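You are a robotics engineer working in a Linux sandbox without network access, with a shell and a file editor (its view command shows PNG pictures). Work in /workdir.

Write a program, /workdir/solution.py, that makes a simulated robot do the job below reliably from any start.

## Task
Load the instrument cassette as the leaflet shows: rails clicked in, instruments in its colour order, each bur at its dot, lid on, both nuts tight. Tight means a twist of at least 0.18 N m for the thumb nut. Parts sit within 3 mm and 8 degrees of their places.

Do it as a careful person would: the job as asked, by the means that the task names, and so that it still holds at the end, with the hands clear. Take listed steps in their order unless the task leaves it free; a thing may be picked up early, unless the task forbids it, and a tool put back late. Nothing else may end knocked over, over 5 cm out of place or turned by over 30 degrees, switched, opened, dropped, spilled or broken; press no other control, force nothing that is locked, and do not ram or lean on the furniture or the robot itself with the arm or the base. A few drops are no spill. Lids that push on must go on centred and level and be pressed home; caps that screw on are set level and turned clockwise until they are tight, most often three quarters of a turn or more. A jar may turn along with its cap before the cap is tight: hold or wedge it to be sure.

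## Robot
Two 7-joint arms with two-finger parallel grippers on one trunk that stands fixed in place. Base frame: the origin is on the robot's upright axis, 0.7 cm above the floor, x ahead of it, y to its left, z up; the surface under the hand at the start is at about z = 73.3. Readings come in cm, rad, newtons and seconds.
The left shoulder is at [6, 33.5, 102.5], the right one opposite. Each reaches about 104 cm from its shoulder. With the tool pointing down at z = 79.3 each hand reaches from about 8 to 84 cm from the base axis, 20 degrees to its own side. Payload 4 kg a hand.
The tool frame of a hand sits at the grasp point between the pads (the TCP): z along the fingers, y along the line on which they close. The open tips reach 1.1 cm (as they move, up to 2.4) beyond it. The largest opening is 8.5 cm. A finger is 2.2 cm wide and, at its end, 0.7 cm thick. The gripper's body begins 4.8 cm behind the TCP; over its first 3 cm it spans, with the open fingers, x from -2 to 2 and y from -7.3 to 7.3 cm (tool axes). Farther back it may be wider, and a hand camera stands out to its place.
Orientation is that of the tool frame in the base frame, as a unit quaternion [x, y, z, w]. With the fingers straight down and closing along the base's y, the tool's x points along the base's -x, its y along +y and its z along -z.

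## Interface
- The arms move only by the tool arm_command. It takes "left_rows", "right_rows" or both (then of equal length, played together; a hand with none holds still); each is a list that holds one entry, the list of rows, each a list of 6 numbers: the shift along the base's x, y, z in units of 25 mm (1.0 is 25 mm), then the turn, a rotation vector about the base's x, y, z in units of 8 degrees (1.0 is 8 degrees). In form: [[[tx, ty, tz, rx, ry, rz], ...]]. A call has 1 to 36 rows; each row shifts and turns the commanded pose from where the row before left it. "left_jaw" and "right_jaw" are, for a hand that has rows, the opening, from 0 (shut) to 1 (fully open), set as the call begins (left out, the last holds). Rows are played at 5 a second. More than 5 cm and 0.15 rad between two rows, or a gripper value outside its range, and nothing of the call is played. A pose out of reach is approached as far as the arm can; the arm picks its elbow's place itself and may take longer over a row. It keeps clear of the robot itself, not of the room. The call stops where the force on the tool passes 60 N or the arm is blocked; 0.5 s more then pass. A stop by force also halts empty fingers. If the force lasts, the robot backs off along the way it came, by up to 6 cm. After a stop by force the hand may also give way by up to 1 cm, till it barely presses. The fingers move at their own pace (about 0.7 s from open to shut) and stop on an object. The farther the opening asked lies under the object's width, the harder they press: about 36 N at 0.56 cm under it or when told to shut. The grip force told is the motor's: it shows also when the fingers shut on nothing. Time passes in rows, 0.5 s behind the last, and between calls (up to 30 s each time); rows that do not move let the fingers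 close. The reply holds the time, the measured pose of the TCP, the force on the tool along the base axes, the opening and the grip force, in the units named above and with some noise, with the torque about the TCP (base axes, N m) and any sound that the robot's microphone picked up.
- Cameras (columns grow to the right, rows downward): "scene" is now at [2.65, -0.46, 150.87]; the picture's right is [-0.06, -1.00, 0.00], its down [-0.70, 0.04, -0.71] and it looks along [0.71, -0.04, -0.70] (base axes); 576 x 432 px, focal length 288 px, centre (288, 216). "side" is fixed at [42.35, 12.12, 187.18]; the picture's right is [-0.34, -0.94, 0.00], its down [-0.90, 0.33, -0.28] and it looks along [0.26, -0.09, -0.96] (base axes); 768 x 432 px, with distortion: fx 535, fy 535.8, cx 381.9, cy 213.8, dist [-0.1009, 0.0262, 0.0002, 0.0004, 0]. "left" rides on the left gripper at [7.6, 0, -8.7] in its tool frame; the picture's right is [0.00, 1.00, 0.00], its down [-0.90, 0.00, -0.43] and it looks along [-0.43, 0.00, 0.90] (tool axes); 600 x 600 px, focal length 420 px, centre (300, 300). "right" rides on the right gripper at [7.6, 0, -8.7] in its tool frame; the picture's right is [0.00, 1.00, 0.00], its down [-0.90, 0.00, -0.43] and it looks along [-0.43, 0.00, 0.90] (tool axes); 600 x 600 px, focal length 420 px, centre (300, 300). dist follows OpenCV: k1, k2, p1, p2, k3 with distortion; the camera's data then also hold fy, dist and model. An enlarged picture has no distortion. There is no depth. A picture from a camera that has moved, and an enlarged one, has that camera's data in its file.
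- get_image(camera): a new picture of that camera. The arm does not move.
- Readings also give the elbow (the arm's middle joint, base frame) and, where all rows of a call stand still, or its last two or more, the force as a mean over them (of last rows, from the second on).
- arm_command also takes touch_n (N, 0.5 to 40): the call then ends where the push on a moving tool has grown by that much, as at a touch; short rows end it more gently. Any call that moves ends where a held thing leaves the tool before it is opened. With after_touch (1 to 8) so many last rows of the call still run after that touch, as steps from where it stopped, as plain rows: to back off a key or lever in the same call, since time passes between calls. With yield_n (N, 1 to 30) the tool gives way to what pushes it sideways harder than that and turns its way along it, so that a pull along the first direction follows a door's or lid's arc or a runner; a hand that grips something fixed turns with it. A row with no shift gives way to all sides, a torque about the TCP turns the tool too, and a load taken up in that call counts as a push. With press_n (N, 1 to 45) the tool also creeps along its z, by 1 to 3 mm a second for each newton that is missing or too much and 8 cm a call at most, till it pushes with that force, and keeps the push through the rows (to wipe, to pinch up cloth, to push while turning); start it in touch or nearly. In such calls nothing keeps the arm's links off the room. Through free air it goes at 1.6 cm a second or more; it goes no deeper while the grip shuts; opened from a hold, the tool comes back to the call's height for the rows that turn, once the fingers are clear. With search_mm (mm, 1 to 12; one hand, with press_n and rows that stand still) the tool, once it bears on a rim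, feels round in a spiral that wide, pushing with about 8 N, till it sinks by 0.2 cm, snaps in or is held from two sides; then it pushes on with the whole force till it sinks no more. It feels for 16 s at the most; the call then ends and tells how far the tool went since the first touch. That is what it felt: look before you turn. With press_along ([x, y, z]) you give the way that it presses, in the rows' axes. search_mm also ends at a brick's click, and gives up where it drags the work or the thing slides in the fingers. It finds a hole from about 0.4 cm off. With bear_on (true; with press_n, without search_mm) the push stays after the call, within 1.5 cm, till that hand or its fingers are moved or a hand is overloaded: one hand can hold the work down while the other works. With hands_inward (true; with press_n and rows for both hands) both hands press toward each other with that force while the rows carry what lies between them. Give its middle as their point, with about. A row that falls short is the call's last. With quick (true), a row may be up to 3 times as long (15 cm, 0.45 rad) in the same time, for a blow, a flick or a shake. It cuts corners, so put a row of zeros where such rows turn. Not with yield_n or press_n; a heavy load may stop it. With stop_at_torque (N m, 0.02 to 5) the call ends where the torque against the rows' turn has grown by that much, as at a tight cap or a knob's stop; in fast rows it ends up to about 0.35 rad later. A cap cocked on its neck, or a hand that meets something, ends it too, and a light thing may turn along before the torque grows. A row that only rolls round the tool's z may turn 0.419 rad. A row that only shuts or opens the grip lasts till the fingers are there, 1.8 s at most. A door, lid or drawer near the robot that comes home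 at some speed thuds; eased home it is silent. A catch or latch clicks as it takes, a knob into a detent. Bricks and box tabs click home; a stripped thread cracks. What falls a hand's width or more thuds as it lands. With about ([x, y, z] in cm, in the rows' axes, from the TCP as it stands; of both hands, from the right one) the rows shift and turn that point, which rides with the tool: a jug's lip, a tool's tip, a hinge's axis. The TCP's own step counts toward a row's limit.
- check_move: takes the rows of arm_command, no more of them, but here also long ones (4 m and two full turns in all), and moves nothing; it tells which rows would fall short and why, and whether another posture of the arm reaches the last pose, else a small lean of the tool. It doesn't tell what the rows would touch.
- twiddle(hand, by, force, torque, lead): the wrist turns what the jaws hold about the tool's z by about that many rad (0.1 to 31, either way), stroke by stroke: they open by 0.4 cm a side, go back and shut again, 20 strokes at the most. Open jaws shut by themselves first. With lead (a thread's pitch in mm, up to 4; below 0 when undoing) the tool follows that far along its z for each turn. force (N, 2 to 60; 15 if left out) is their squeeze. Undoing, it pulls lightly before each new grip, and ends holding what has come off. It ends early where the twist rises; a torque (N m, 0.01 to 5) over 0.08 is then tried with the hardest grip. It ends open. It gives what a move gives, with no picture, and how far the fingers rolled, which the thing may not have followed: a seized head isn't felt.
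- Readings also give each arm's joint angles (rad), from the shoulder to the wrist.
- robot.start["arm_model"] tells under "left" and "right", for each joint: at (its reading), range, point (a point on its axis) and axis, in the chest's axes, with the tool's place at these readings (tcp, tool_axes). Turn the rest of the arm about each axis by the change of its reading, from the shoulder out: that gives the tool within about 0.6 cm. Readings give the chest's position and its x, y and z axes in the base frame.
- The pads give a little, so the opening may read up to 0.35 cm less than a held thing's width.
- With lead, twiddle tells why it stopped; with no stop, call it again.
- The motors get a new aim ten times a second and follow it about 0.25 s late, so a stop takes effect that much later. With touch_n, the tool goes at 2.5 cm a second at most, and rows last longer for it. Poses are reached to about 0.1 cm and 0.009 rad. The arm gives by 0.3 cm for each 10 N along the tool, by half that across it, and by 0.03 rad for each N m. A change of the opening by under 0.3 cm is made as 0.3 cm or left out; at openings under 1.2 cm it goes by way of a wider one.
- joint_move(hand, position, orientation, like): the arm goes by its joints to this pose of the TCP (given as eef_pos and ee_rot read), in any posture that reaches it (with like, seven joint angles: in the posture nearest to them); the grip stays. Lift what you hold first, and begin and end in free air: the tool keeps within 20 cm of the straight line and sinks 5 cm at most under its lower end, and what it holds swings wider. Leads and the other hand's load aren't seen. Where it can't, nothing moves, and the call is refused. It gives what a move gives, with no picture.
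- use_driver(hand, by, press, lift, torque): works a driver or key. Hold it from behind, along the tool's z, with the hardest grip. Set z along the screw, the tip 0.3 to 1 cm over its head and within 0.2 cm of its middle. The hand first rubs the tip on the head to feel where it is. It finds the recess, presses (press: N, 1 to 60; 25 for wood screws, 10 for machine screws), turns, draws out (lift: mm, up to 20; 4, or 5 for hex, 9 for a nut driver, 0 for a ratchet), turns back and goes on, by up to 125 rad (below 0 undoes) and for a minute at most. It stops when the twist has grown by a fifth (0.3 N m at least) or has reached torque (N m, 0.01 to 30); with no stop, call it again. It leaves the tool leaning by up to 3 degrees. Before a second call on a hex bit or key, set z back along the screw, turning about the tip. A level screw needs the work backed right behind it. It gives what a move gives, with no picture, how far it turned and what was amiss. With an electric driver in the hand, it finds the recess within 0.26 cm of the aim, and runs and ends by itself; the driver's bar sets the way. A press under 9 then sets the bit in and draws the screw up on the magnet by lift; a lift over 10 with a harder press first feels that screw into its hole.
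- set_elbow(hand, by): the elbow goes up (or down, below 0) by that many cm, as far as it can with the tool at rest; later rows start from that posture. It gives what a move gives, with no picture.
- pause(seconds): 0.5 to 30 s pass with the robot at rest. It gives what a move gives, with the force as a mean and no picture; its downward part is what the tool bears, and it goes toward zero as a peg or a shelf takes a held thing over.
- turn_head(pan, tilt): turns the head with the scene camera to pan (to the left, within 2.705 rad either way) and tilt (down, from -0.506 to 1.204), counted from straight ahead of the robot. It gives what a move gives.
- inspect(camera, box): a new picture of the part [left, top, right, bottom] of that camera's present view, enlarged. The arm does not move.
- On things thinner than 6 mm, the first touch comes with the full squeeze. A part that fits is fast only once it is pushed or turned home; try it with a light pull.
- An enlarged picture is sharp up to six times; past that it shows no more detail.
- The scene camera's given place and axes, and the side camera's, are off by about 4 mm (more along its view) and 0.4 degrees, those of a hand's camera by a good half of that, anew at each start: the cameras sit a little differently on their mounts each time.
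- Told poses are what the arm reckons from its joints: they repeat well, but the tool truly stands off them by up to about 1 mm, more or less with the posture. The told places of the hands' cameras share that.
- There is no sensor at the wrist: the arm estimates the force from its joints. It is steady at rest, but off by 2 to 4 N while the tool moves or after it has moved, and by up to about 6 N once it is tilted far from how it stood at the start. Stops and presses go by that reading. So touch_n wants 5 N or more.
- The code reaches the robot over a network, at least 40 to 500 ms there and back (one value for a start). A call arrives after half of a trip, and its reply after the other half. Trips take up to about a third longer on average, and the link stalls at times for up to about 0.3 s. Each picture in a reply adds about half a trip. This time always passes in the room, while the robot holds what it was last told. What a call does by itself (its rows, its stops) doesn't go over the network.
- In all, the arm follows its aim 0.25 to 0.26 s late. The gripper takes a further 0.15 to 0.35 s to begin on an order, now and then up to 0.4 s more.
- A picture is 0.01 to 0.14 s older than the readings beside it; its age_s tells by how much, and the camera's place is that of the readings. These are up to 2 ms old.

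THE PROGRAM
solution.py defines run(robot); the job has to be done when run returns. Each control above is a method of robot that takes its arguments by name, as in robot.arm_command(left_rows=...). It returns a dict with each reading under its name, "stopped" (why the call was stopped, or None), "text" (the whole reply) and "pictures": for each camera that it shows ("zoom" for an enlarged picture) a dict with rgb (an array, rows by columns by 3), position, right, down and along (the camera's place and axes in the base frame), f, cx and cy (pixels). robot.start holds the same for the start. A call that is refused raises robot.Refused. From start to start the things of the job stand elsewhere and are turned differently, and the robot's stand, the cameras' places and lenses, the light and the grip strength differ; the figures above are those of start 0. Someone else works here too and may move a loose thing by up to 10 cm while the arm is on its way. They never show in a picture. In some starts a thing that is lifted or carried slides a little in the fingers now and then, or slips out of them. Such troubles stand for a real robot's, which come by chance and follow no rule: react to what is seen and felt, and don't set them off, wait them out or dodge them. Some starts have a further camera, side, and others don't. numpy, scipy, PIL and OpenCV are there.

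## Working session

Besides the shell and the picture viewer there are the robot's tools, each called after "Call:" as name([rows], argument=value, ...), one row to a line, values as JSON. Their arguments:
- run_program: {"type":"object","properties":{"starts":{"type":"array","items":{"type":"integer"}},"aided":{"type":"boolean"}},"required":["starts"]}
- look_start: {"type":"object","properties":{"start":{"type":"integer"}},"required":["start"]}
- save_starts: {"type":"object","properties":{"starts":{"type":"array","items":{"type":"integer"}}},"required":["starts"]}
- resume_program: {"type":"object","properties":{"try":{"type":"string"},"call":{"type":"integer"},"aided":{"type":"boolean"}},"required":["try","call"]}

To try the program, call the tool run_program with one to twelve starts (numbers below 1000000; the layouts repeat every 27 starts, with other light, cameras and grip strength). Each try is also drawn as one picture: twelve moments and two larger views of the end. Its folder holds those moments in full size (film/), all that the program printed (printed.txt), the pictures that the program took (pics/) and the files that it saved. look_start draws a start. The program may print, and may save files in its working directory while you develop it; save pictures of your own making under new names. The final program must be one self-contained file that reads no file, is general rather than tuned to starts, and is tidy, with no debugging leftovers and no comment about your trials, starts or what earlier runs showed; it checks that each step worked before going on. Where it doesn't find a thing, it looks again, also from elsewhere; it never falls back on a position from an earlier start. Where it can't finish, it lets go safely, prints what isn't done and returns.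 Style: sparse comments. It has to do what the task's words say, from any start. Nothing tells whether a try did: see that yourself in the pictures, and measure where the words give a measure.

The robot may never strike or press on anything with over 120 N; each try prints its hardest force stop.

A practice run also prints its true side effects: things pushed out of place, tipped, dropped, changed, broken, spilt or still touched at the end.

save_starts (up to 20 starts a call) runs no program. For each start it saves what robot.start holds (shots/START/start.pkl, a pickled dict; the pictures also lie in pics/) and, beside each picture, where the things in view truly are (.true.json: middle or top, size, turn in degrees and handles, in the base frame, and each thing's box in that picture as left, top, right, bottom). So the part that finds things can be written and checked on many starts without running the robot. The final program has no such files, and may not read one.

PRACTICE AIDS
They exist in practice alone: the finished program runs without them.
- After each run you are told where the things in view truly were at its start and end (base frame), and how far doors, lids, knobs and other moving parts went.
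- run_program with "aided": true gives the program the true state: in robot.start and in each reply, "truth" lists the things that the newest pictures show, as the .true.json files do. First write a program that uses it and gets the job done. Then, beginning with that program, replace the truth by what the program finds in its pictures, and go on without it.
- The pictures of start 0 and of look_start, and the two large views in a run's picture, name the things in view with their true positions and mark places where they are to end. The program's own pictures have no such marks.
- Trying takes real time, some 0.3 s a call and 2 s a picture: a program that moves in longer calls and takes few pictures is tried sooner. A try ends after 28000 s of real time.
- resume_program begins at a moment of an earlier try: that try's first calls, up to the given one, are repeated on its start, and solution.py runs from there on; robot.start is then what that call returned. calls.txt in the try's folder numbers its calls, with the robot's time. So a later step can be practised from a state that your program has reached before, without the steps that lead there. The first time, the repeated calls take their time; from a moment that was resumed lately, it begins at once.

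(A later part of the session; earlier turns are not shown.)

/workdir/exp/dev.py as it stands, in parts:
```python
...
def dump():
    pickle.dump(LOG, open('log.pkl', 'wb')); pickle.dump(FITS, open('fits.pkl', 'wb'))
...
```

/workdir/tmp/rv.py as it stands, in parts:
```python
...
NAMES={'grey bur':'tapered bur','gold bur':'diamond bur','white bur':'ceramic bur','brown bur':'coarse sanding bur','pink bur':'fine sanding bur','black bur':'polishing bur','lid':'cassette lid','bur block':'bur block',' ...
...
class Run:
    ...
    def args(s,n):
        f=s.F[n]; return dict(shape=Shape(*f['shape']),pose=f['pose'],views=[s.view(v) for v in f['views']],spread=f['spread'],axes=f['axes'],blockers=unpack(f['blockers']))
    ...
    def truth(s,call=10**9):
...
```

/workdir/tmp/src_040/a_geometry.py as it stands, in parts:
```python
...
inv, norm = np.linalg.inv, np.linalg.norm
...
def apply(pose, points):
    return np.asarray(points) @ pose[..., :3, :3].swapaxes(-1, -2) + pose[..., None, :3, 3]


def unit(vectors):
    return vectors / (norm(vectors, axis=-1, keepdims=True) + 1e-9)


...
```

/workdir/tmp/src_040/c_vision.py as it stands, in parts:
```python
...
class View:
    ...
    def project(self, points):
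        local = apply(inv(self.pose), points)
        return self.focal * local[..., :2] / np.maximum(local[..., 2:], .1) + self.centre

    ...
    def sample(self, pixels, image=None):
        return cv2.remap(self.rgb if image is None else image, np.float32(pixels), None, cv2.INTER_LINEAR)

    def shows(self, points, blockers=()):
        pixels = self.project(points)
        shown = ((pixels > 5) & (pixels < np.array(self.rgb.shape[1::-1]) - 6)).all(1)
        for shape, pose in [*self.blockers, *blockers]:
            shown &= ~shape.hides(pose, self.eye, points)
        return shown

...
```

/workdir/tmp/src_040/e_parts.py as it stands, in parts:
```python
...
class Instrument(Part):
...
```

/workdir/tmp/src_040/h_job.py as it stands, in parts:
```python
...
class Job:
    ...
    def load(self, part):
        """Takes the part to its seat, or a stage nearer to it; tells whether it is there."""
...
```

```bash
cd /workdir; cat src/f_cell.py; cat tmp/rv.py
```

```text
# ---------------------------------------------------------------- the workplace: finding things

ROUGH_TABLE = 73.3
PRINTED_HUES = {'red': (-15, 13), 'orange': (15, 35), 'yellow': (38, 65), 'green': (85, 150), 'purple': (240, 300)}
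DOT_TINTS = {'grey': (.93, .94, .98), 'gold': (1.09, .91, .47), 'white': (1.27, 1.25, 1.26),
             'brown': (.74, .52, .46), 'pink': (1.2, .84, .99), 'black': (.4, .4, .41)}


class Cell:
    """What is known of the table and the things on it, and how it is found out."""

    def __init__(self, robot):
        self.robot, self.readings = robot, dict(robot.start)
        self.arms = [Arm(self, 'left'), Arm(self, 'right')]
        self.head = Camera(self, 'scene')
        self.table = ROUGH_TABLE
        self.surveyed = False
        self.fast = False                         # the part in work was heard to click in, or felt to be tight
        self.last_goal = None                     # the arm that travelled last, and where to
        self.cassette, self.leaflet = Thing('cassette', CASSETTE), Thing('leaflet', LEAFLET)
        self.boards = [Thing('plain board', PLAIN_BOARD), Thing('tool board', TOOL_BOARD)]
        self.rails = [Rail('right rail', -RAIL_Y), Rail('left rail', RAIL_Y)]
        self.block, self.lid = Block(), Lid()
        self.instruments = [Instrument(colour) for colour in PRINTED_HUES]
        self.burs = [Bur(colour) for colour in BURS]
        self.nuts = [Nut('left nut', STUD_Y), Nut('right nut', -STUD_Y)]

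    @property
    def parts(self):
        return [*self.rails, self.block, *self.instruments, *self.burs, self.lid, *self.nuts]

    @property
    def travel_height(self):
        return self.table + 8

    def call(self, control, **arguments):
        reply = getattr(self.robot, control)(**arguments)
        self.readings.update(reply)
        for sound in re.findall('snap|click|pop', str(reply.get('heard'))):
            self.fast = sound != 'pop'
        return reply

    def obstacles(self, *but):
        but += tuple(arm.held for arm in self.arms)
        return [(thing.shape, thing.pose) for thing in [self.cassette, self.leaflet, *self.boards, *self.parts]
                if thing.pose is not None and thing not in but]

    def tall_things(self):
        return [] if self.leaflet.pose is None else [(LEAFLET, self.leaflet.pose)]

    def nearest_arm(self, point):
        return min(self.arms, key=lambda arm: norm(point - arm.shoulder))

    def best_stance(self, arm, poses, costs, points, obstacles, others=None):
        """The cheapest tool pose that shows the arm the points and keeps it off these postures of the other."""
        joints, strain = arm.posture(poses)
        costs = costs + strain + .4 * abs(joints - arm.joints).max(1)
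        if others is not None:
            costs += (np.maximum(0, ELBOW_ROOM + 10 - arm.room(joints, others)) / 3) ** 2
        hand = gripper(arm.opening)
        costs[hand.lowest(poses) < self.travel_height - 1] = np.inf
        best, least = None, np.inf
        for i in np.argsort(costs)[:400]:
            if costs[i] >= least:
                break
            camera = poses[i] @ CAMERA
            local = apply(inv(camera), points)
            hidden = (abs(local[:, :2]) > .68 * local[:, 2:]).any(1)
            for shape, pose in [(hand, poses[i]), *obstacles]:
                hidden |= shape.hides(pose, camera[:3, 3], points)
            if costs[i] + 6 * hidden.mean() < least and arm.clearance(poses[i:i + 1], obstacles)[0] > 3:
                best, least = poses[i], costs[i] + 6 * hidden.mean()
        if best is None:
            raise Setback('there is no place to look from')
        return best

    @staticmethod
    def stances(target, distances, elevations):
        """Tool poses whose cameras have the target in the part of the picture that the fingers leave free."""
        distance, elevation, azimuth, roll = every(distances, elevations, ALL_ROUND, ALL_ROUND[::2])
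        cameras = (shift(*target) @ turn('z', azimuth) @ turn('y', 90 - elevation) @ DOWN @ shift(0, 0, -distance)
                   @ turn('z', roll) @ turn('x', -12))
        return cameras @ inv(CAMERA), abs(distance / distances[0] - 1) * 3 + abs(elevation - elevations[0]) / 20

    def go_over(self, arm, target, distance, points=None):
        poses, costs = self.stances(target, (distance, 1.2 * distance), (90, 80, 70, 60, 50))
        points = [target] if points is None else points
        arm.travel(self.best_stance(arm, poses, costs, points, self.tall_things()), FULL_OPENING)

    def survey(self):
        for arm in self.arms:
            arm.travel(arm.home)
        overview = self.find_boards()
        self.cassette.pose = shift(*np.mean([board.pose[:3, 3] for board in self.boards], axis=0))
        for arm, board in zip(self.arms, self.boards):
            self.cassette.pose = self.find_cassette(arm, self.cassette.pose)
            self.calibrate(arm)
            self.find_leaflet(overview)
            self.survey_board(board)
        self.read_leaflet()
        self.surveyed = True
        return True

    def find_boards(self):
        pan, tilt = self.readings['head pan, tilt']
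        for aside in (0, .35, -.35):
            if aside:
                self.call('turn_head', pan=pan + aside, tilt=tilt)
            plane = self.head.look().footprint(self.table + 1)[0]
            view = self.head.look(plane[:3, 3] + (5, 0, 0), 140)
            scale, reach = 5, 70
            wood = np.uint8(likeness(view.flatten(plane, reach, scale), 'wood') > .5)
            wood = cv2.morphologyEx(cv2.medianBlur(wood, 5), cv2.MORPH_CLOSE, np.ones((3 * scale,) * 2))
            squares = [plane @ shift(x / scale - reach, y / scale - reach, -1) @ turn('z', (45 - angle) % 90 - 45)
                       for (y, x), sides, angle in map(cv2.minAreaRect, cv2.findContours(
                           wood, cv2.RETR_EXTERNAL, cv2.CHAIN_APPROX_SIMPLE)[0])
                       if 20 * scale < min(sides) and max(sides) < 33 * scale]
            if len(squares) >= 2:
                squares = sorted(squares, key=lambda pose: apart(pose, plane)[0])[:2]
                for board, pose in zip(self.boards, sorted(squares, key=lambda pose: -pose[1, 3])):
                    board.pose = pose
                return view
        raise Setback('the boards with the parts are not in sight')

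    def find_cassette(self, arm, near):
        """Looks around till it has measured the cassette, or its lid on it, from right above."""
        places = [shift(x, y, 0) @ near for x, y in ((0, 0), (-10, 0), (0, -10), (0, 10), (8, 0))] * 2
        for _ in range(len(places)):
            place = places.pop(0)
            self.go_over(arm, place[:3, 3], 30, apply(place, box(11, 11, 0)))
            view = arm.camera.look()
            for reach, height in itertools.product((13, 20), (FLOOR, RIM + LID_TOP)[:1 + self.surveyed]):
                pose = fit_grid(view, place, height, reach=reach)
                if pose is not None and abs(pose[2, 3] - self.table) < (.6 if self.surveyed else 3):
                    if apart(pose, place)[0] < 2:
                        return pose
                    places.insert(0, levelled(pose))
                    break
        raise Setback('the cassette is not in sight')

    def calibrate(self, arm):
        """Corrects the camera's mount, so that it shows the fingers where they are and the cassette level."""
        tool, camera = arm.tool, arm.camera
        views = [camera.look(apply(tool, [(0, 4.5 * side, .2)])[0], 5.5) for side in (1, -1)]
        for view in views:
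            view.blockers = []
        seen, share = best_of(fit(pads(arm.opening), tool @ shift(0, 0, z), views, (.25, .25, .3, 0, 0, 0))
                              for z in np.linspace(-1, 1, 7))
        if share < .7:
            raise Setback(f'the {arm.name} camera does not show its fingers')
        tip = apply(tool, [UP])[0]
        level = frame(Rotation.from_rotvec(np.cross(self.cassette.pose[:3, 2], UP)), tip) @ shift(*-tip)
        change = level @ tool @ inv(seen)
        camera.correction = camera.correction @ inv(views[0].pose) @ change @ views[0].pose
        self.cassette.pose = levelled(change @ self.cassette.pose)
        self.table = self.cassette.pose[2, 3]

    def find_leaflet(self, view):
        foot = shift(*self.cassette.pose[:3, 3] + (24, 0, .3))
        starts = foot @ shift(0, np.arange(-10, 11, 4), 0) @ turn('y', 30)
        self.leaflet.pose = best_of(fit(LEAFLET, start, [view], (4, 5, .1, 0, 1.5, 6), foot) for start in starts)[0]

    def read_leaflet(self):
        """Gives each instrument its notch, from the colour bars in the leaflet's fourth picture."""
        panel, scale = self.leaflet.pose @ shift(0, 13.5, 13.5) @ turn('y', 90), 16
        for arm in (*self.arms, None):
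            flat = self.head.look(panel[:3, 3], 30).flatten(panel, 8, scale)
            hue, saturation, _ = cv2.split(cv2.cvtColor(flat, cv2.COLOR_RGB2HSV))
            bars = [ndimage.gaussian_filter(np.float32(((hue - low) % 360 < high - low) & (saturation > .22)),
                                            (.3 * scale, 1.5 * scale))
                    for low, high in (PRINTED_HUES[part.colour] for part in self.instruments)]
            places = np.array([np.unravel_index(bar.argmax(), bar.shape) for bar in bars]) / scale
            order = np.argsort(places[:, 0])
            if min(bar.max() for bar in bars) > .08 and (abs(np.diff(places[order], axis=0) - (.65, 0)) < (.4, 1.5)).all():
                self.instruments = [self.instruments[i] for i in order]
                for notch, part in zip(range(2, -3, -1), self.instruments):
                    part.seat = shift(RAIL_X + notch * NOTCH_PITCH, 0, FLOOR + 1.15) @ turn('z', 90)
                return
            if arm:
                arm.travel(arm.home)
        raise Setback('the leaflet cannot be read')

    def read_dots(self):
        """Gives each bur its hole, from the dots on the block."""
        block, arm = self.block, self.nearest_arm(self.boards[1].centre)
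        dots, beside = (np.transpose(every(BLOCK_HOLES, y, 1.5)) for y in (.75, -.7))
        for distance in (24, 30, 38):
            self.go_over(arm, block.centre, distance, apply(raised(block.pose, .2), dots))
            view = arm.camera.look(block.centre, 17)
            pose = fit(BLOCK, block.pose, [view], (.2, .2, .2, .5, .5, .5))[0]
            tints = np.array([view.tint(dot, .2).ravel() / view.tint(blue, .2).ravel()[2]
                              for dot, blue in zip(apply(pose, dots), apply(pose, beside))])
            misses = ((np.array([DOT_TINTS[part.colour] for part in self.burs])[:, None] - tints) ** 2).sum(2)
            burs, holes = linear_sum_assignment(misses)
            if np.sort(misses[burs, holes])[-2] < .12:
                for part, hole in zip(self.burs, holes):
                    part.seat = block.seat @ shift(BLOCK_HOLES[hole], 0, .3)
                return
        raise Setback('the dots on the block cannot be told apart')

    def survey_board(self, board):
        """Measures the board, and looks on and around it for the parts whose places are not known."""
        arm = self.arms[self.boards.index(board)]
        board.pose[2, 3] = self.table
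        self.go_over(arm, board.centre, 38, apply(board.pose, box(16, 16, 0)))
        view = arm.camera.look()
        board.pose = best_of(fit(board.shape, board.pose, [view], (off, off, .05, 0, 0, 2 * off))
                             for off in (.5, 1, 1, 4, 4))[0]
        for part in self.parts:
            if part.pose is None and part not in self.burs:
                pose = self.guess(part, [view], board.centre)[0]
                if pose is not None and apart(pose, board.pose)[0] < 30:
                    part.pose = pose
        if board.shape is TOOL_BOARD:
            views = [arm.camera.look(place, 24) for place in apply(board.pose, [(10, 8, 1), (10, -8, 1)])]
            board.pose = fit(TOOL_BOARD, board.pose, views, (.15, .15, .02, 0, 0, .4))[0]
            for part in self.burs:
                if part.pose is None:
                    part.pose = best_of(self.guess(part, [view], board.centre) for view in views)[0]
                    self.settle(part, view.eye, 1.5)

    def starts(self, part, view):
        """Rough poses at which the view may show the part, each with its spread, its axes and what hides it."""
        shape = part.shape
        if part.pose is not None and part.seat is not None and self.offset(part, part.pose)[0] < 1:
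            yield raised(self.seat_of(part), .4), (.2, .2, .4, *[10 / shape.radius] * 3), None, self.obstacles(part)
        if isinstance(part, Bur):
            spots = spot_burs(view.without(self.obstacles(*self.boards, *self.burs)), shape, self.table + 1.1)
            if view.shows(apply(self.cassette.pose, lathe((RIM, 0), (RIM, 6)))).any():
                spots += spot_burs(view.without(self.tall_things()), shape, self.table + RIM)
            for pose in spot_upright(view, shape, self.boards[1].pose):
                if self.has_colour(part, pose, view):
                    yield pose, (.2, .2, .1, 1.5, 1.5, 0), None, [(TOOL_BOARD, self.boards[1].pose)]
        else:
            twins = [other for other in self.parts if other is not part and other.shape is shape and other.pose is not None]
            spots = [spot for spot in spot_patches(view, shape, self.table + shape.centres[0, 2] + 1)
                     if all(norm(twin.centre[:2] - spot[:2, 3]) > 2 for twin in twins)]
        for spot, lying in itertools.product(spots, part.lies):
            lying, ray = lying @ shift(*-(shape.centres[0] if shape is NUT else shape.middle)), spot[:3, 3] - view.eye
            spot = shift(*ray / ray[2] * min(0, self.table + .8 - shape.lowest(spot @ lying))) @ spot
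            yield spot @ lying, part.spread, spot, ()

    @staticmethod
    def has_colour(part, pose, view):
        head = apply(pose, part.shape.centres[:1])
        if not view.shows(head)[0]:
            return False
        tint = view.tint(head[0], .4)
        shade = 'black' if tint.max() < .45 else 'grey' if tint.max() < .93 else 'white'
        return likeness(tint, part.colour).item() > .4 and part.colour not in {'black', 'grey', 'white'} - {shade}

    def guess(self, part, views, near):
        """The part's pose from one view or two, or None, and how good a find it is."""
        view, best, most = views[0], None, 0
        if part is self.lid:
            for spot in spot_patches(view, LID, self.table + 5):
                start = raised(spot, -4.6) @ turn('z', -90 if spot[1, 0] > 0 else 90)
                pose = fit_grid(view, start, LID_TOP)
                if pose is not None and apart(pose, start)[0] < 3:
                    return pose, 1
            return best, most
        for start, *hints in [*self.starts(part, view)] * len(views):
            pose, share = fit(part.shape, start, views, *hints)
            afloat = np.clip(abs(part.shape.lowest(pose) - self.table - .4) - .8, 0, 2)
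            merit = (share + np.mean([part.credit(pose, view) for view in views]) - .07 * afloat
                     - .003 * norm(apply(start, [part.shape.middle]) - near))
            if share > part.least_share and merit > most and (part not in self.burs or self.has_colour(part, pose, view)):
                best, most = part.tidy(pose), merit
        return best, most

    def examine(self, part):
        """Measures the part, about where it is believed to be, from two places of a camera."""
        arm, size = self.nearest_arm(part.centre), 2 * part.shape.radius + 4
        corners, board = part.shape.points[::5], self.boards[1]
        self.go_over(arm, part.centre, max(22, 1.1 * size), apply(part.pose, corners))
        if part in self.burs and part.shape.gap(part.pose[None], TOOL_BOARD, board.pose)[0] < 3:
            seen = fit(TOOL_BOARD, board.pose, [arm.camera.look()], (.4, .4, .02, 0, 0, 1), shift(*part.centre))
            board.pose = best_of([seen, (board.pose, .65)])[0]
        for _ in range(2):
            expected = part.centre
            view = arm.camera.look(expected, size)
            part.pose = self.guess(part, [view], expected)[0]
            if part.pose is None:
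                part.pose = self.guess(part, [arm.camera.look(expected, size + 20)], expected)[0]
                return False
            if norm((part.centre - expected)[:2]) < 1.5:
                break
        if part is not self.lid:
            angle, length = every(ALL_ROUND, (11, 8))
            steps = turn('z', heading(part.pose[:3, part.long_axis]) + angle)[:, :3, 0] * length[:, None]
            costs = abs(np.cos(np.radians(angle))) * 1.5 - length / 5
            arm.travel(self.best_stance(arm, shift(*steps.T) @ arm.aim, costs, apply(raised(part.pose, .3), corners),
                                        self.obstacles(part)))
            part.pose = self.guess(part, [view, arm.camera.look(part.centre, size)], part.centre)[0]
        self.settle(part, view.eye, .5)
        return part.pose is not None

    def settle(self, part, eye, most):
        """Moves the part along the line of sight onto the table or a board, by so much at most."""
        if part.pose is None:
            return
        points, ray = apply(part.pose, part.shape.points), eye - part.centre
        ground = np.full(len(points), self.table)
        for board in self.boards:
            *outline, half_height = board.shape.halves[0]
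            ground += 2 * half_height * (abs(apply(inv(board.pose), points)[:, :2]) + .3 < outline).all(1)
        sunk = (ground - points[:, 2]).max()
        if -.3 < sunk < most:
            part.pose = shift(*sunk * ray / ray[2]) @ part.pose

    def locate(self, part):
        board = self.boards[part in (self.block, *self.instruments, *self.burs)]
        near = board.centre if part.pose is None else part.centre
        for _ in range(3):
            if part.pose is not None and self.examine(part):
                return
        part.pose = None
        if norm(near - board.centre) < 22:
            self.survey_board(board)
        if part.pose is None or not self.examine(part):
            self.search(part, near)

    def search(self, part, near):
        middle = np.mean([board.centre for board in self.boards], axis=0)
        places = middle + np.transpose(every((-22, -4, 14), np.arange(-50, 51, 20), 0))
        for place in [near, *sorted(places, key=lambda place: norm(place - near))]:
            arm = self.nearest_arm(place)
            self.go_over(arm, place, 32, place + box(10, 10, 0))
            part.pose = self.guess(part, [arm.camera.look(place, 26 + 2 * part.shape.radius)], place)[0]
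            if part.pose is not None and self.examine(part):
                return
        raise Setback(f'the {part.name} is not in sight')

    def is_stuck(self, part):
        """Whether the part is a bur that stands in the wood of the rack, beside its holes."""
        x, y, _ = (inv(self.boards[1].pose) @ part.pose)[:3, 3]
        return part in self.burs and part.pose[2, 2] > .5 and abs(x - RACK_X) < .7 and .6 < abs(y - RACK_HOLES).min() < 2.2

    def base_of(self, part):
        """The thing against which the part's place is measured."""
        return self.block if part in self.burs else self.lid if part in self.nuts else self.cassette

    def seat_of(self, part):
        """The part's final pose; of equal ones, the nearest."""
        seats = self.cassette.pose @ part.seat @ part.symmetries
        return seats[apart(seats, part.pose)[1].argmin()]

    def offset(self, part, pose):
        """How far from its seat that pose is: sideways, upward at its highest end, and in angle."""
        error = inv(self.seat_of(part)) @ pose
        ends = apply(error, part.shape.points) - part.shape.points
        angle = np.degrees(np.arccos(min(1, error[2, 2]))) if isinstance(part, Round) else apart(error, np.eye(4))[1]
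        return norm(apply(error, [part.shape.middle])[0, :2]), ends[:, 2].max(), angle

    def move_work(self, pose):
        """The cassette is now at that pose, with all that is in it."""
        motion = levelled(pose) @ inv(self.cassette.pose)
        for thing in [self.cassette, *(part for part in self.parts if part.seated)]:
            thing.pose = motion @ thing.pose

    def follow_cassette(self):
        if self.surveyed:
            self.move_work(self.find_cassette(self.nearest_arm(self.cassette.centre), self.cassette.pose))

    def register(self, arm, base):
        """The motion that takes the base from where the arm's camera shows it to where it is believed to be."""
        if base is self.block:
            held = [body for arm in self.arms for body in arm.obstacles()[1:]]
            seen, share = fit(BLOCK, base.pose, [arm.camera.look(base.centre, 18)], (.2, .2, .15, .3, .3, .5),
                              blockers=self.obstacles(base) + held)
            seen = seen if share > .55 else None
        else:
            seen = fit_grid(arm.camera.look(base.centre, 25), base.pose, LID_TOP if base is self.lid else FLOOR)
        if seen is None:
            return None
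        if norm((seen - base.pose)[:2, 3]) > .65 or np.greater(apart(seen, base.pose), (1.2, 3)).any():
            raise Setback('the cassette has moved')
        return base.pose @ inv(seen)

    def post_watcher(self, holder, tools, part, pose):
        """Sets the other hand's camera on the part, as the holder will have it at the last of these tool poses."""
        watcher = holder.other
        points = apply(pose, np.transpose(every(0, 0, (.1, .6, 1.2, 1.8))) if isinstance(part, Round) else part.shape.points)
        target = points.mean(0)
        poses, costs = self.stances(target, (30, 38), (45, 35, 55))
        poses, costs = np.concatenate([[watcher.aim], poses]), np.r_[-.5, costs]
        rays = (poses @ CAMERA)[:, :3, 3] - target
        costs += 4 * (1 - norm(np.cross(unit(rays), unit((tools[-1] @ CAMERA)[:3, 3] - target)), axis=1))
        costs += np.maximum(0, (watcher.side * tools[:, 1, 3]).max() - watcher.side * poses[:, 1, 3]) / 20
        costs[(norm(rays, axis=1) > 44) | (abs(unit(rays)[:, 2] - .68) > .2)] = np.inf
        stance = self.best_stance(watcher, poses, costs, points, [*self.obstacles(part), (gripper(2), tools[-1])],
                                  np.linspace(*holder.posture(tools)[0], 5))
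        if (stance != watcher.aim).any():
            watcher.travel(stance, FULL_OPENING)
        watcher.watching = True
# helpers on a run's recorded fits:  R=Run('011_start1'); R.view(id); R.show([fit numbers]); R.truth(call)
import sys,pickle,glob,os,json,time
sys.path.insert(0,'/workdir/tmp')
from dv import load,mont,stack
for f in sorted(glob.glob('/workdir/src/[a-z]_*.py')): exec(open(f).read())
np.set_printoptions(precision=2, suppress=True, linewidth=200)
import warnings; warnings.filterwarnings('ignore', 'Gimbal')
def vec(T): return None if T is None else np.r_[T[:3,3],Rotation.from_matrix(T[:3,:3]).as_euler('xyz',degrees=True)].round(2)
def draw(view,items,blockers=(),crop=None,zoom=.6,dot=1):
    im=np.uint8(np.clip(view.rgb*180,0,255))[:,:,::-1].copy()
    for (shape,pose),col in zip(items,[(0,0,255),(0,255,0),(255,0,0)]*20):
        X,n,c=view.outline(shape,pose,blockers)
        for u in view.project(X): cv2.circle(im,tuple(np.int32(u.round())),dot,col,-1)
    if crop:
        shape,pose=items[0]; u=view.project(apply(pose,shape.points)); c=(u.max(0)+u.min(0))/2; r=min(np.ptp(u,axis=0).max()*zoom+10,max(im.shape)/2)
        im=cv2.resize(cv2.getRectSubPix(im,(int(2*r),)*2,tuple(map(float,c))),(crop,crop),interpolation=cv2.INTER_AREA)
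    return im
NAMES={'grey bur':'tapered bur','gold bur':'diamond bur','white bur':'ceramic bur','brown bur':'coarse sanding bur','pink bur':'fine sanding bur','black bur':'polishing bur','lid':'cassette lid','bur block':'bur block','red instrument':'blunt probe','yellow instrument':'small curette','green instrument':'groove file','purple instrument':'edge lifter','orange instrument':'packing spatula'}
def unpack(bl): return [(Shape(*p),T) for p,T in bl]
class Run:
    def __init__(s,name):
        s.dir=f'/workdir/runs/{name}'; s.L=pickle.load(open(s.dir+'/log.pkl','rb')); s.F=pickle.load(open(s.dir+'/fits.pkl','rb'))
        s.calls=[l for l in s.L if l[1] in('inspect','get_image')]
        fs=sorted(glob.glob(s.dir+'/pics/*.png'),key=lambda f:int(os.path.basename(f).split('_')[0]))
        s.files=fs[len(fs)-len(s.calls):]
        s.meta={}
        for f in s.F:
            for v in f['views']: s.meta.setdefault(v['id'],v)
    def view(s,i):
        m=i if isinstance(i,dict) else s.meta.get(i)
        if m is None:
            cam=s.calls[i][2]['camera']; j=min((j for j in s.meta if s.calls[j][2]['camera']==cam and j>4),key=lambda j:j)
            js=[j for j in s.meta if s.calls[j][2]['camera']==cam]; j=js[min(3,len(js)-1)]
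            v0=View(load(s.files[j]),s.meta[j]['white']); v=View(load(s.files[i]),s.meta[j]['white'])
            v.pose=v.pose@inv(v0.pose)@s.meta[j]['pose']; st=s.calls[i][4]
            v.blockers=[(gripper(st[h+'_gripper_width']),frame(Rotation.from_quat(st[h+'_ee_rot']),st[h+'_eef_pos'])) for h in('left','right')]
            return v
        v=View(load(s.files[m['id']]),m['white'],unpack(m['blockers'])); v.pose=m['pose']; return v
    def args(s,n):
        f=s.F[n]; return dict(shape=Shape(*f['shape']),pose=f['pose'],views=[s.view(v) for v in f['views']],spread=f['spread'],axes=f['axes'],blockers=unpack(f['blockers']))
    def ims(s,n,size=400,zoom=.6,start=True):
        a=s.args(n); return [draw(v,[(a['shape'],s.F[n]['out'][0])]+[(a['shape'],a['pose'])]*start,a['blockers'],size,zoom) for v in a['views']]
    def raw(s,i,size=400): return cv2.resize(cv2.imread(s.files[i]),(size,size),interpolation=cv2.INTER_AREA)
    def truth(s,call=10**9):
        T={}
        for l in s.L:
            if l[0]>call: break
            N={}
            if l[1] in('inspect','get_image'):
                for x in l[4].get('truth') or []: N.setdefault(x['name'],[]).append(x)
            T.update(N)
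        return T
def story(name,thing):
    R=Run(name); last=None
    for l in R.calls:
        s=str([(t['centre'],t['yaw'],t['tilt']) for t in l[4].get('truth') or [] if t['name']==thing])
        if s!=last and s!='[]': print(' ',l[0],s); last=s
def pics(R,a,b): return [i for i,l in enumerate(R.calls) if a<=l[0]<=b]
def takes(R,a,b): return [n for n,f in enumerate(R.F) if a<=f['call']<=b and f.get('spread')==(.2,.2,.03,0,0,1.5)]
def stub(R,call):
    """a Cell as after the survey"""
    class Rb: start=R.L[call-1][4]
    c=Cell(Rb); c.surveyed=True
    c.cassette.pose=levelled([f for f in R.F if f.get('grid')==FLOOR and f['out'] is not None and f['call']<=call][-1]['out']); c.table=c.cassette.pose[2,3]
    W=[f for f in R.F if 'shape' in f and f['shape'][0][0]=='wood' and f['call']<=call]
    c.boards[0].pose=[f for f in W if len(f['shape'])==1][0]['out'][0]; c.boards[1].pose=[f for f in W if len(f['shape'])>1][-1]['out'][0]
    return c
```

```bash
cd /workdir; cat > tmp/t6.py <<'EOF'
exec(open('tmp/rv.py').read())
INS=('orange','purple','green','yellow','red')
xs=np.arange(-400,401)*.02
ws=np.arange(-7,8)*.1
def strip(pose,v,blockers,r=.3):
    side=unit(apply(inv(pose),[v.eye])[0]*(0,1,1)); ac=np.cross(side,(1,0,0))
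    P=[apply(pose,np.c_[xs,0*xs,0*xs]+r*side+w*ac) for w in ws]
    return v.sample([v.project(p) for p in P]).astype(np.float16), np.array([v.shows(p,blockers) for p in P])
out=[]
for name in sys.argv[2:]:
    R=Run(name)
    for n,f in enumerate(R.F):
        if 'shape' not in f or f['shape'][0][0] not in INS: continue
        kind={(.2,.1,.2,1.5,4,1.5):'grip',(.1,.1,.25,1.5,1.5,.5):'check',Instrument.spread:'guess',(.2,.2,.03,0,0,1.5):'take'}.get(tuple(f['spread']))
        if not kind or len(f['views'])<2 and kind=='guess' or f['out'][1]<.6: continue
        if kind=='guess' and R.F[n-1]['call']==f['call']: continue
        a=R.args(n); p0,s0=f['out']; sh=a['shape']; col=sh.pieces[0][0]
        T=R.truth(f['call']); c=np.array(T[NAMES[col+' instrument']][0]['centre']); tr=(c-T['instrument cassette'][0]['centre'])@a['pose'][:3,0]
        out.append(dict(run=name,n=n,kind=kind,col=col,share=s0,fit=(inv(a['pose'])@p0)[0,3],truth=tr,abs=apply(inv(p0),[c])[0,0],strips=[strip(p0,v,a['blockers']) for v in a['views']],ray=[unit(apply(inv(p0),[v.eye])[0]) for v in a['views']]))
pickle.dump(out,open(f'tmp/t6_{sys.argv[1]}.pkl','wb'))
EOF
ls runs | tr '\n' ' ' | tail -c 1500; ls runs | grep 040_ > /tmp/l40; (python3 tmp/t6.py a $(head -6 /tmp/l40) & python3 tmp/t6.py b $(tail -6 /tmp/l40); wait); ls -la tmp/t6_*
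```

```text
 004_start1 004_start100 004_start2 004_start27 004_start3 004_start5000 004_start7 004_start77777 005_start0 006_start2 007_start9 008_start0 008_start14 008_start18 008_start2 008_start22 008_start26 009_start0 009_start1 009_start15 009_start2 010_start0 010_start1 010_start7 011_start1 011_start7 011_start9 012_start13 012_start3 012_start6 013_start6 014_start1 014_start9 015_start1 015_start13 015_start16 015_start17 015_start19 015_start20 015_start3 015_start6 015_start9 016_start0 016_start10 016_start11 016_start13 016_start17 016_start2 016_start4 016_start5 016_start7 016_start8 017_start13 017_start35 017_start39 017_start41 017_start42 017_start45 017_start48 017_start49 017_start50 017_start51 017_start52 017_start53 018_start30 018_start33 018_start36 018_start39 018_start40 018_start42 018_start43 018_start45 018_start46 018_start50 018_start52 018_start55 019_start39 020_start39 021_start39 022_start39 023_start39 024_start39 025_start39 026_start39 027_start39 028_start39 029_start39 030_start39 031_start39 032_start39 033_start39 034_start39 035_start39 036_start50 037_start1 037_start3 037_start6 037_start8 038_start1 038_start2 038_start3 038_start5 038_start6 038_start8 039_start30 039_start39 039_start52 039_start54 039_start56 039_start58 039_start59 039_start61 039_start62 039_start64 039_start65 039_start68 040_start30 040_start39 040_start52 040_start54 040_start56 040_start58 040_start59 040_start61 040_start62 040_start64 040_start65 040_start68 -rw-r--r-- 1 agent agent 23186483 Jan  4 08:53 tmp/t6_a.pkl
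-rw-r--r-- 1 agent agent 23608073 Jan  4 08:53 tmp/t6_b.pkl
```

```bash
cd /workdir; cat > tmp/t7.py <<'EOF'
import pickle,glob,numpy as np,cv2,sys
rows=sum((pickle.load(open(f,'rb')) for f in sorted(glob.glob('tmp/t6_*.pkl'))),[])
cols=[]
for col in sys.argv[1:]:
    ims=[]
    for r in rows:
        if r['col']!=col: continue
        for rgb,sh in r['strips']:
            im=np.uint8(np.clip(np.float32(rgb)*180,0,255))[:,::2,::-1].copy(); im[-1]=np.where(sh[7,::2,None],255,0); im[:, [63,337]][:3]=255
            im[:3,63]=255; im[:3,337]=255
            ims.append(im)
    cols.append(np.vstack(ims[:70]))
cv2.imwrite('tmp/o.png',np.hstack(cols))
EOF
python3 tmp/t7.py orange yellow green
```

```text
(no output)
```

View /workdir/tmp/o.png

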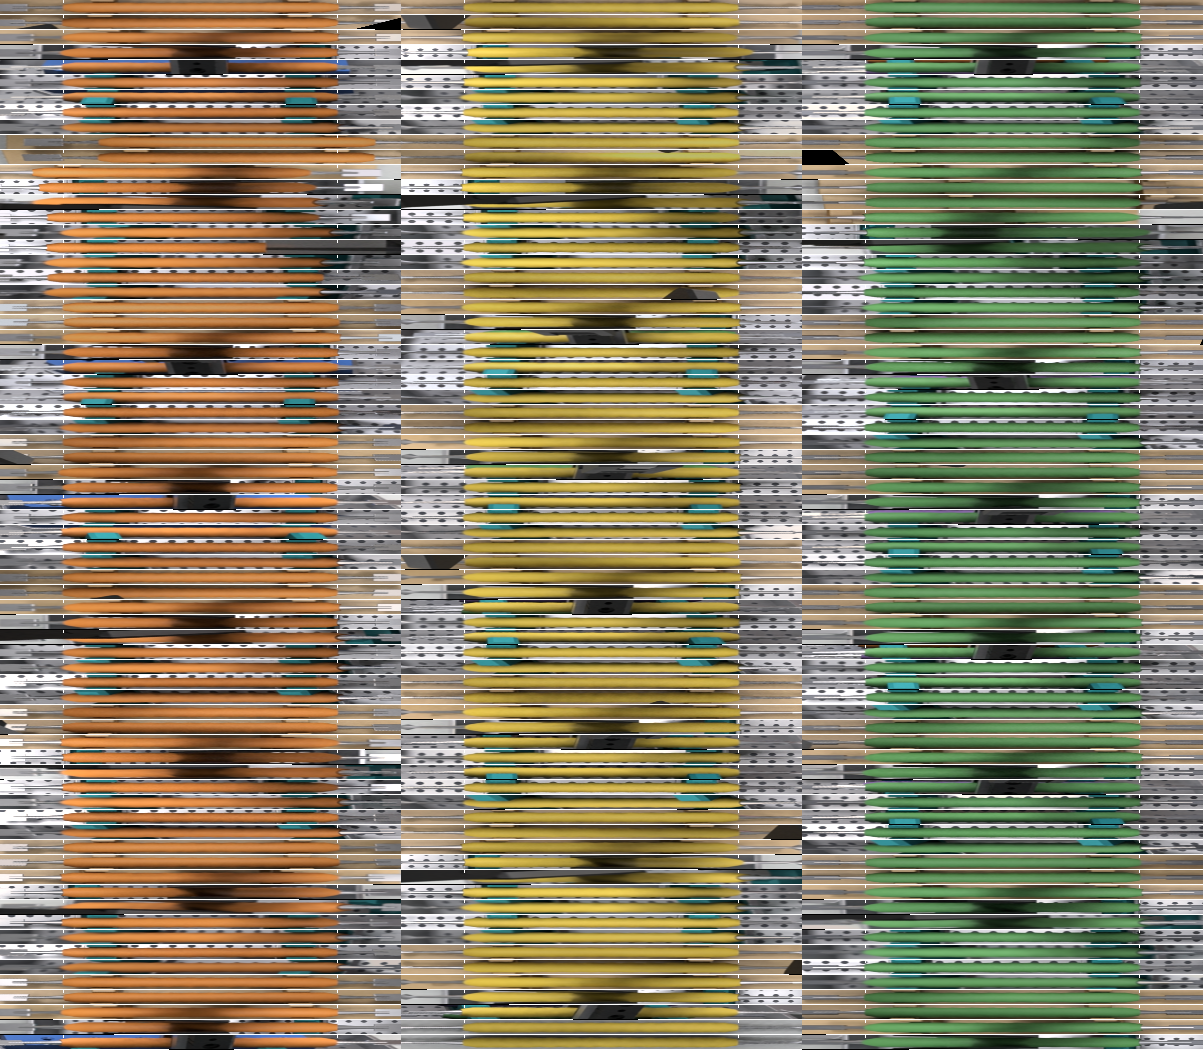

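```bash
cd /workdir; cat > tmp/t8.py <<'EOF'
import pickle,glob,numpy as np,cv2,sys
np.set_printoptions(precision=2,suppress=True,linewidth=200)
rows=sum((pickle.load(open(f,'rb')) for f in sorted(glob.glob('tmp/t6_*.pkl'))),[])
xs=np.arange(-400,401)*.02; offs=np.arange(-100,101)*.02
def ev(rgb,sh,thr):
    rgb=np.float32(rgb[7]); sh=sh[7]
    t=rgb/(rgb.mean(1,keepdims=True)+1e-3); t-=t.mean(1,keepdims=True)
    m=sh&(abs(xs)<4)
    if m.sum()<20: return 0*xs
    own=np.median(t[m],axis=0)
    return np.clip(t@own/(own@own)-thr,-.2,.2)*sh
for thr in (.6,.7,.75,.8):
    print('thr',thr)
    for col in ('orange','purple','green','yellow','red'):
        o=f'{col:7}'
        for kind in ('guess','take','grip','check'):
            C=[r for r in rows if r['col']==col and r['kind']==kind]
            d=np.array([offs[((abs(xs-offs[:,None])<5.47)@sum(ev(*s,thr) for s in r['strips'])-.1*abs(offs)).argmax()] for r in C])
            e=d+[r['fit']-r['truth'] for r in C] if kind=='check' else d-[r['abs'] for r in C]
            o+=f" | {kind} d {np.median(abs(d)):.2f} e {e.mean():.2f} rms {np.sqrt((e**2).mean()):.3f} max {abs(e).max():.2f}"
        print(o)
EOF
python3 tmp/t8.py
```

```text
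thr 0.6
orange  | guess d 0.02 e -0.01 rms 0.055 max 0.10 | take d 0.01 e 0.02 rms 0.100 max 0.22 | grip d 0.02 e 0.03 rms 0.071 max 0.11 | check d 0.02 e 0.01 rms 0.084 max 0.36
purple  | guess d 0.00 e 0.03 rms 0.074 max 0.16 | take d 0.00 e 0.01 rms 0.089 max 0.20 | grip d 0.02 e 0.04 rms 0.080 max 0.19 | check d 0.02 e 0.01 rms 0.049 max 0.10
green   | guess d 0.00 e 0.01 rms 0.036 max 0.10 | take d 0.00 e -0.01 rms 0.072 max 0.13 | grip d 0.02 e 0.01 rms 0.075 max 0.18 | check d 0.02 e 0.01 rms 0.041 max 0.10
yellow  | guess d 0.00 e 0.01 rms 0.065 max 0.18 | take d 0.00 e -0.03 rms 0.068 max 0.12 | grip d 0.02 e -0.01 rms 0.078 max 0.17 | check d 0.02 e 0.00 rms 0.041 max 0.09
red     | guess d 0.02 e -0.00 rms 0.048 max 0.08 | take d 0.00 e -0.00 rms 0.041 max 0.07 | grip d 0.02 e 0.03 rms 0.069 max 0.14 | check d 0.02 e 0.00 rms 0.049 max 0.10
thr 0.7
orange  | guess d 0.02 e -0.01 rms 0.054 max 0.10 | take d 0.02 e 0.02 rms 0.094 max 0.22 | grip d 0.02 e 0.03 rms 0.071 max 0.11 | check d 0.02 e 0.01 rms 0.081 max 0.34
purple  | guess d 0.00 e 0.03 rms 0.075 max 0.16 | take d 0.02 e 0.01 rms 0.085 max 0.18 | grip d 0.02 e 0.04 rms 0.082 max 0.21 | check d 0.02 e 0.01 rms 0.049 max 0.10
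green   | guess d 0.00 e 0.01 rms 0.036 max 0.10 | take d 0.02 e -0.01 rms 0.074 max 0.14 | grip d 0.02 e 0.01 rms 0.072 max 0.16 | check d 0.02 e 0.01 rms 0.043 max 0.10
yellow  | guess d 0.00 e 0.00 rms 0.063 max 0.18 | take d 0.02 e -0.02 rms 0.062 max 0.12 | grip d 0.02 e -0.01 rms 0.080 max 0.17 | check d 0.02 e 0.00 rms 0.041 max 0.09
red     | guess d 0.02 e 0.00 rms 0.047 max 0.08 | take d 0.01 e 0.00 rms 0.044 max 0.08 | grip d 0.02 e 0.03 rms 0.067 max 0.14 | check d 0.02 e 0.01 rms 0.047 max 0.10
thr 0.75
orange  | guess d 0.02 e -0.01 rms 0.049 max 0.08 | take d 0.02 e 0.02 rms 0.091 max 0.22 | grip d 0.02 e 0.03 rms 0.069 max 0.11 | check d 0.02 e 0.01 rms 0.081 max 0.34
purple  | guess d 0.00 e 0.03 rms 0.075 max 0.16 | take d 0.02 e 0.02 rms 0.085 max 0.18 | grip d 0.02 e 0.04 rms 0.082 max 0.21 | check d 0.02 e 0.01 rms 0.049 max 0.10
green   | guess d 0.00 e 0.01 rms 0.036 max 0.10 | take d 0.02 e -0.01 rms 0.074 max 0.14 | grip d 0.02 e 0.00 rms 0.071 max 0.16 | check d 0.02 e 0.01 rms 0.042 max 0.08
yellow  | guess d 0.00 e 0.00 rms 0.064 max 0.18 | take d 0.02 e -0.02 rms 0.062 max 0.12 | grip d 0.02 e -0.01 rms 0.080 max 0.17 | check d 0.02 e 0.01 rms 0.040 max 0.09
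red     | guess d 0.02 e -0.00 rms 0.051 max 0.08 | take d 0.02 e 0.01 rms 0.044 max 0.08 | grip d 0.02 e 0.03 rms 0.066 max 0.14 | check d 0.02 e 0.01 rms 0.046 max 0.10
thr 0.8
orange  | guess d 0.02 e -0.01 rms 0.049 max 0.08 | take d 0.02 e 0.01 rms 0.090 max 0.22 | grip d 0.02 e 0.03 rms 0.069 max 0.11 | check d 0.02 e 0.01 rms 0.081 max 0.34
purple  | guess d 0.00 e 0.03 rms 0.075 max 0.16 | take d 0.02 e 0.02 rms 0.084 max 0.18 | grip d 0.02 e 0.04 rms 0.082 max 0.21 | check d 0.02 e 0.01 rms 0.048 max 0.10
green   | guess d 0.02 e 0.01 rms 0.037 max 0.10 | take d 0.02 e -0.01 rms 0.074 max 0.14 | grip d 0.02 e 0.00 rms 0.071 max 0.16 | check d 0.02 e 0.01 rms 0.042 max 0.08
yellow  | guess d 0.00 e -0.00 rms 0.065 max 0.18 | take d 0.02 e -0.02 rms 0.061 max 0.12 | grip d 0.02 e -0.01 rms 0.081 max 0.17 | check d 0.02 e 0.01 rms 0.040 max 0.09
red     | guess d 0.01 e -0.00 rms 0.055 max 0.09 | take d 0.02 e 0.01 rms 0.044 max 0.08 | grip d 0.02 e 0.03 rms 0.066 max 0.14 | check d 0.01 e 0.01 rms 0.045 max 0.10
```

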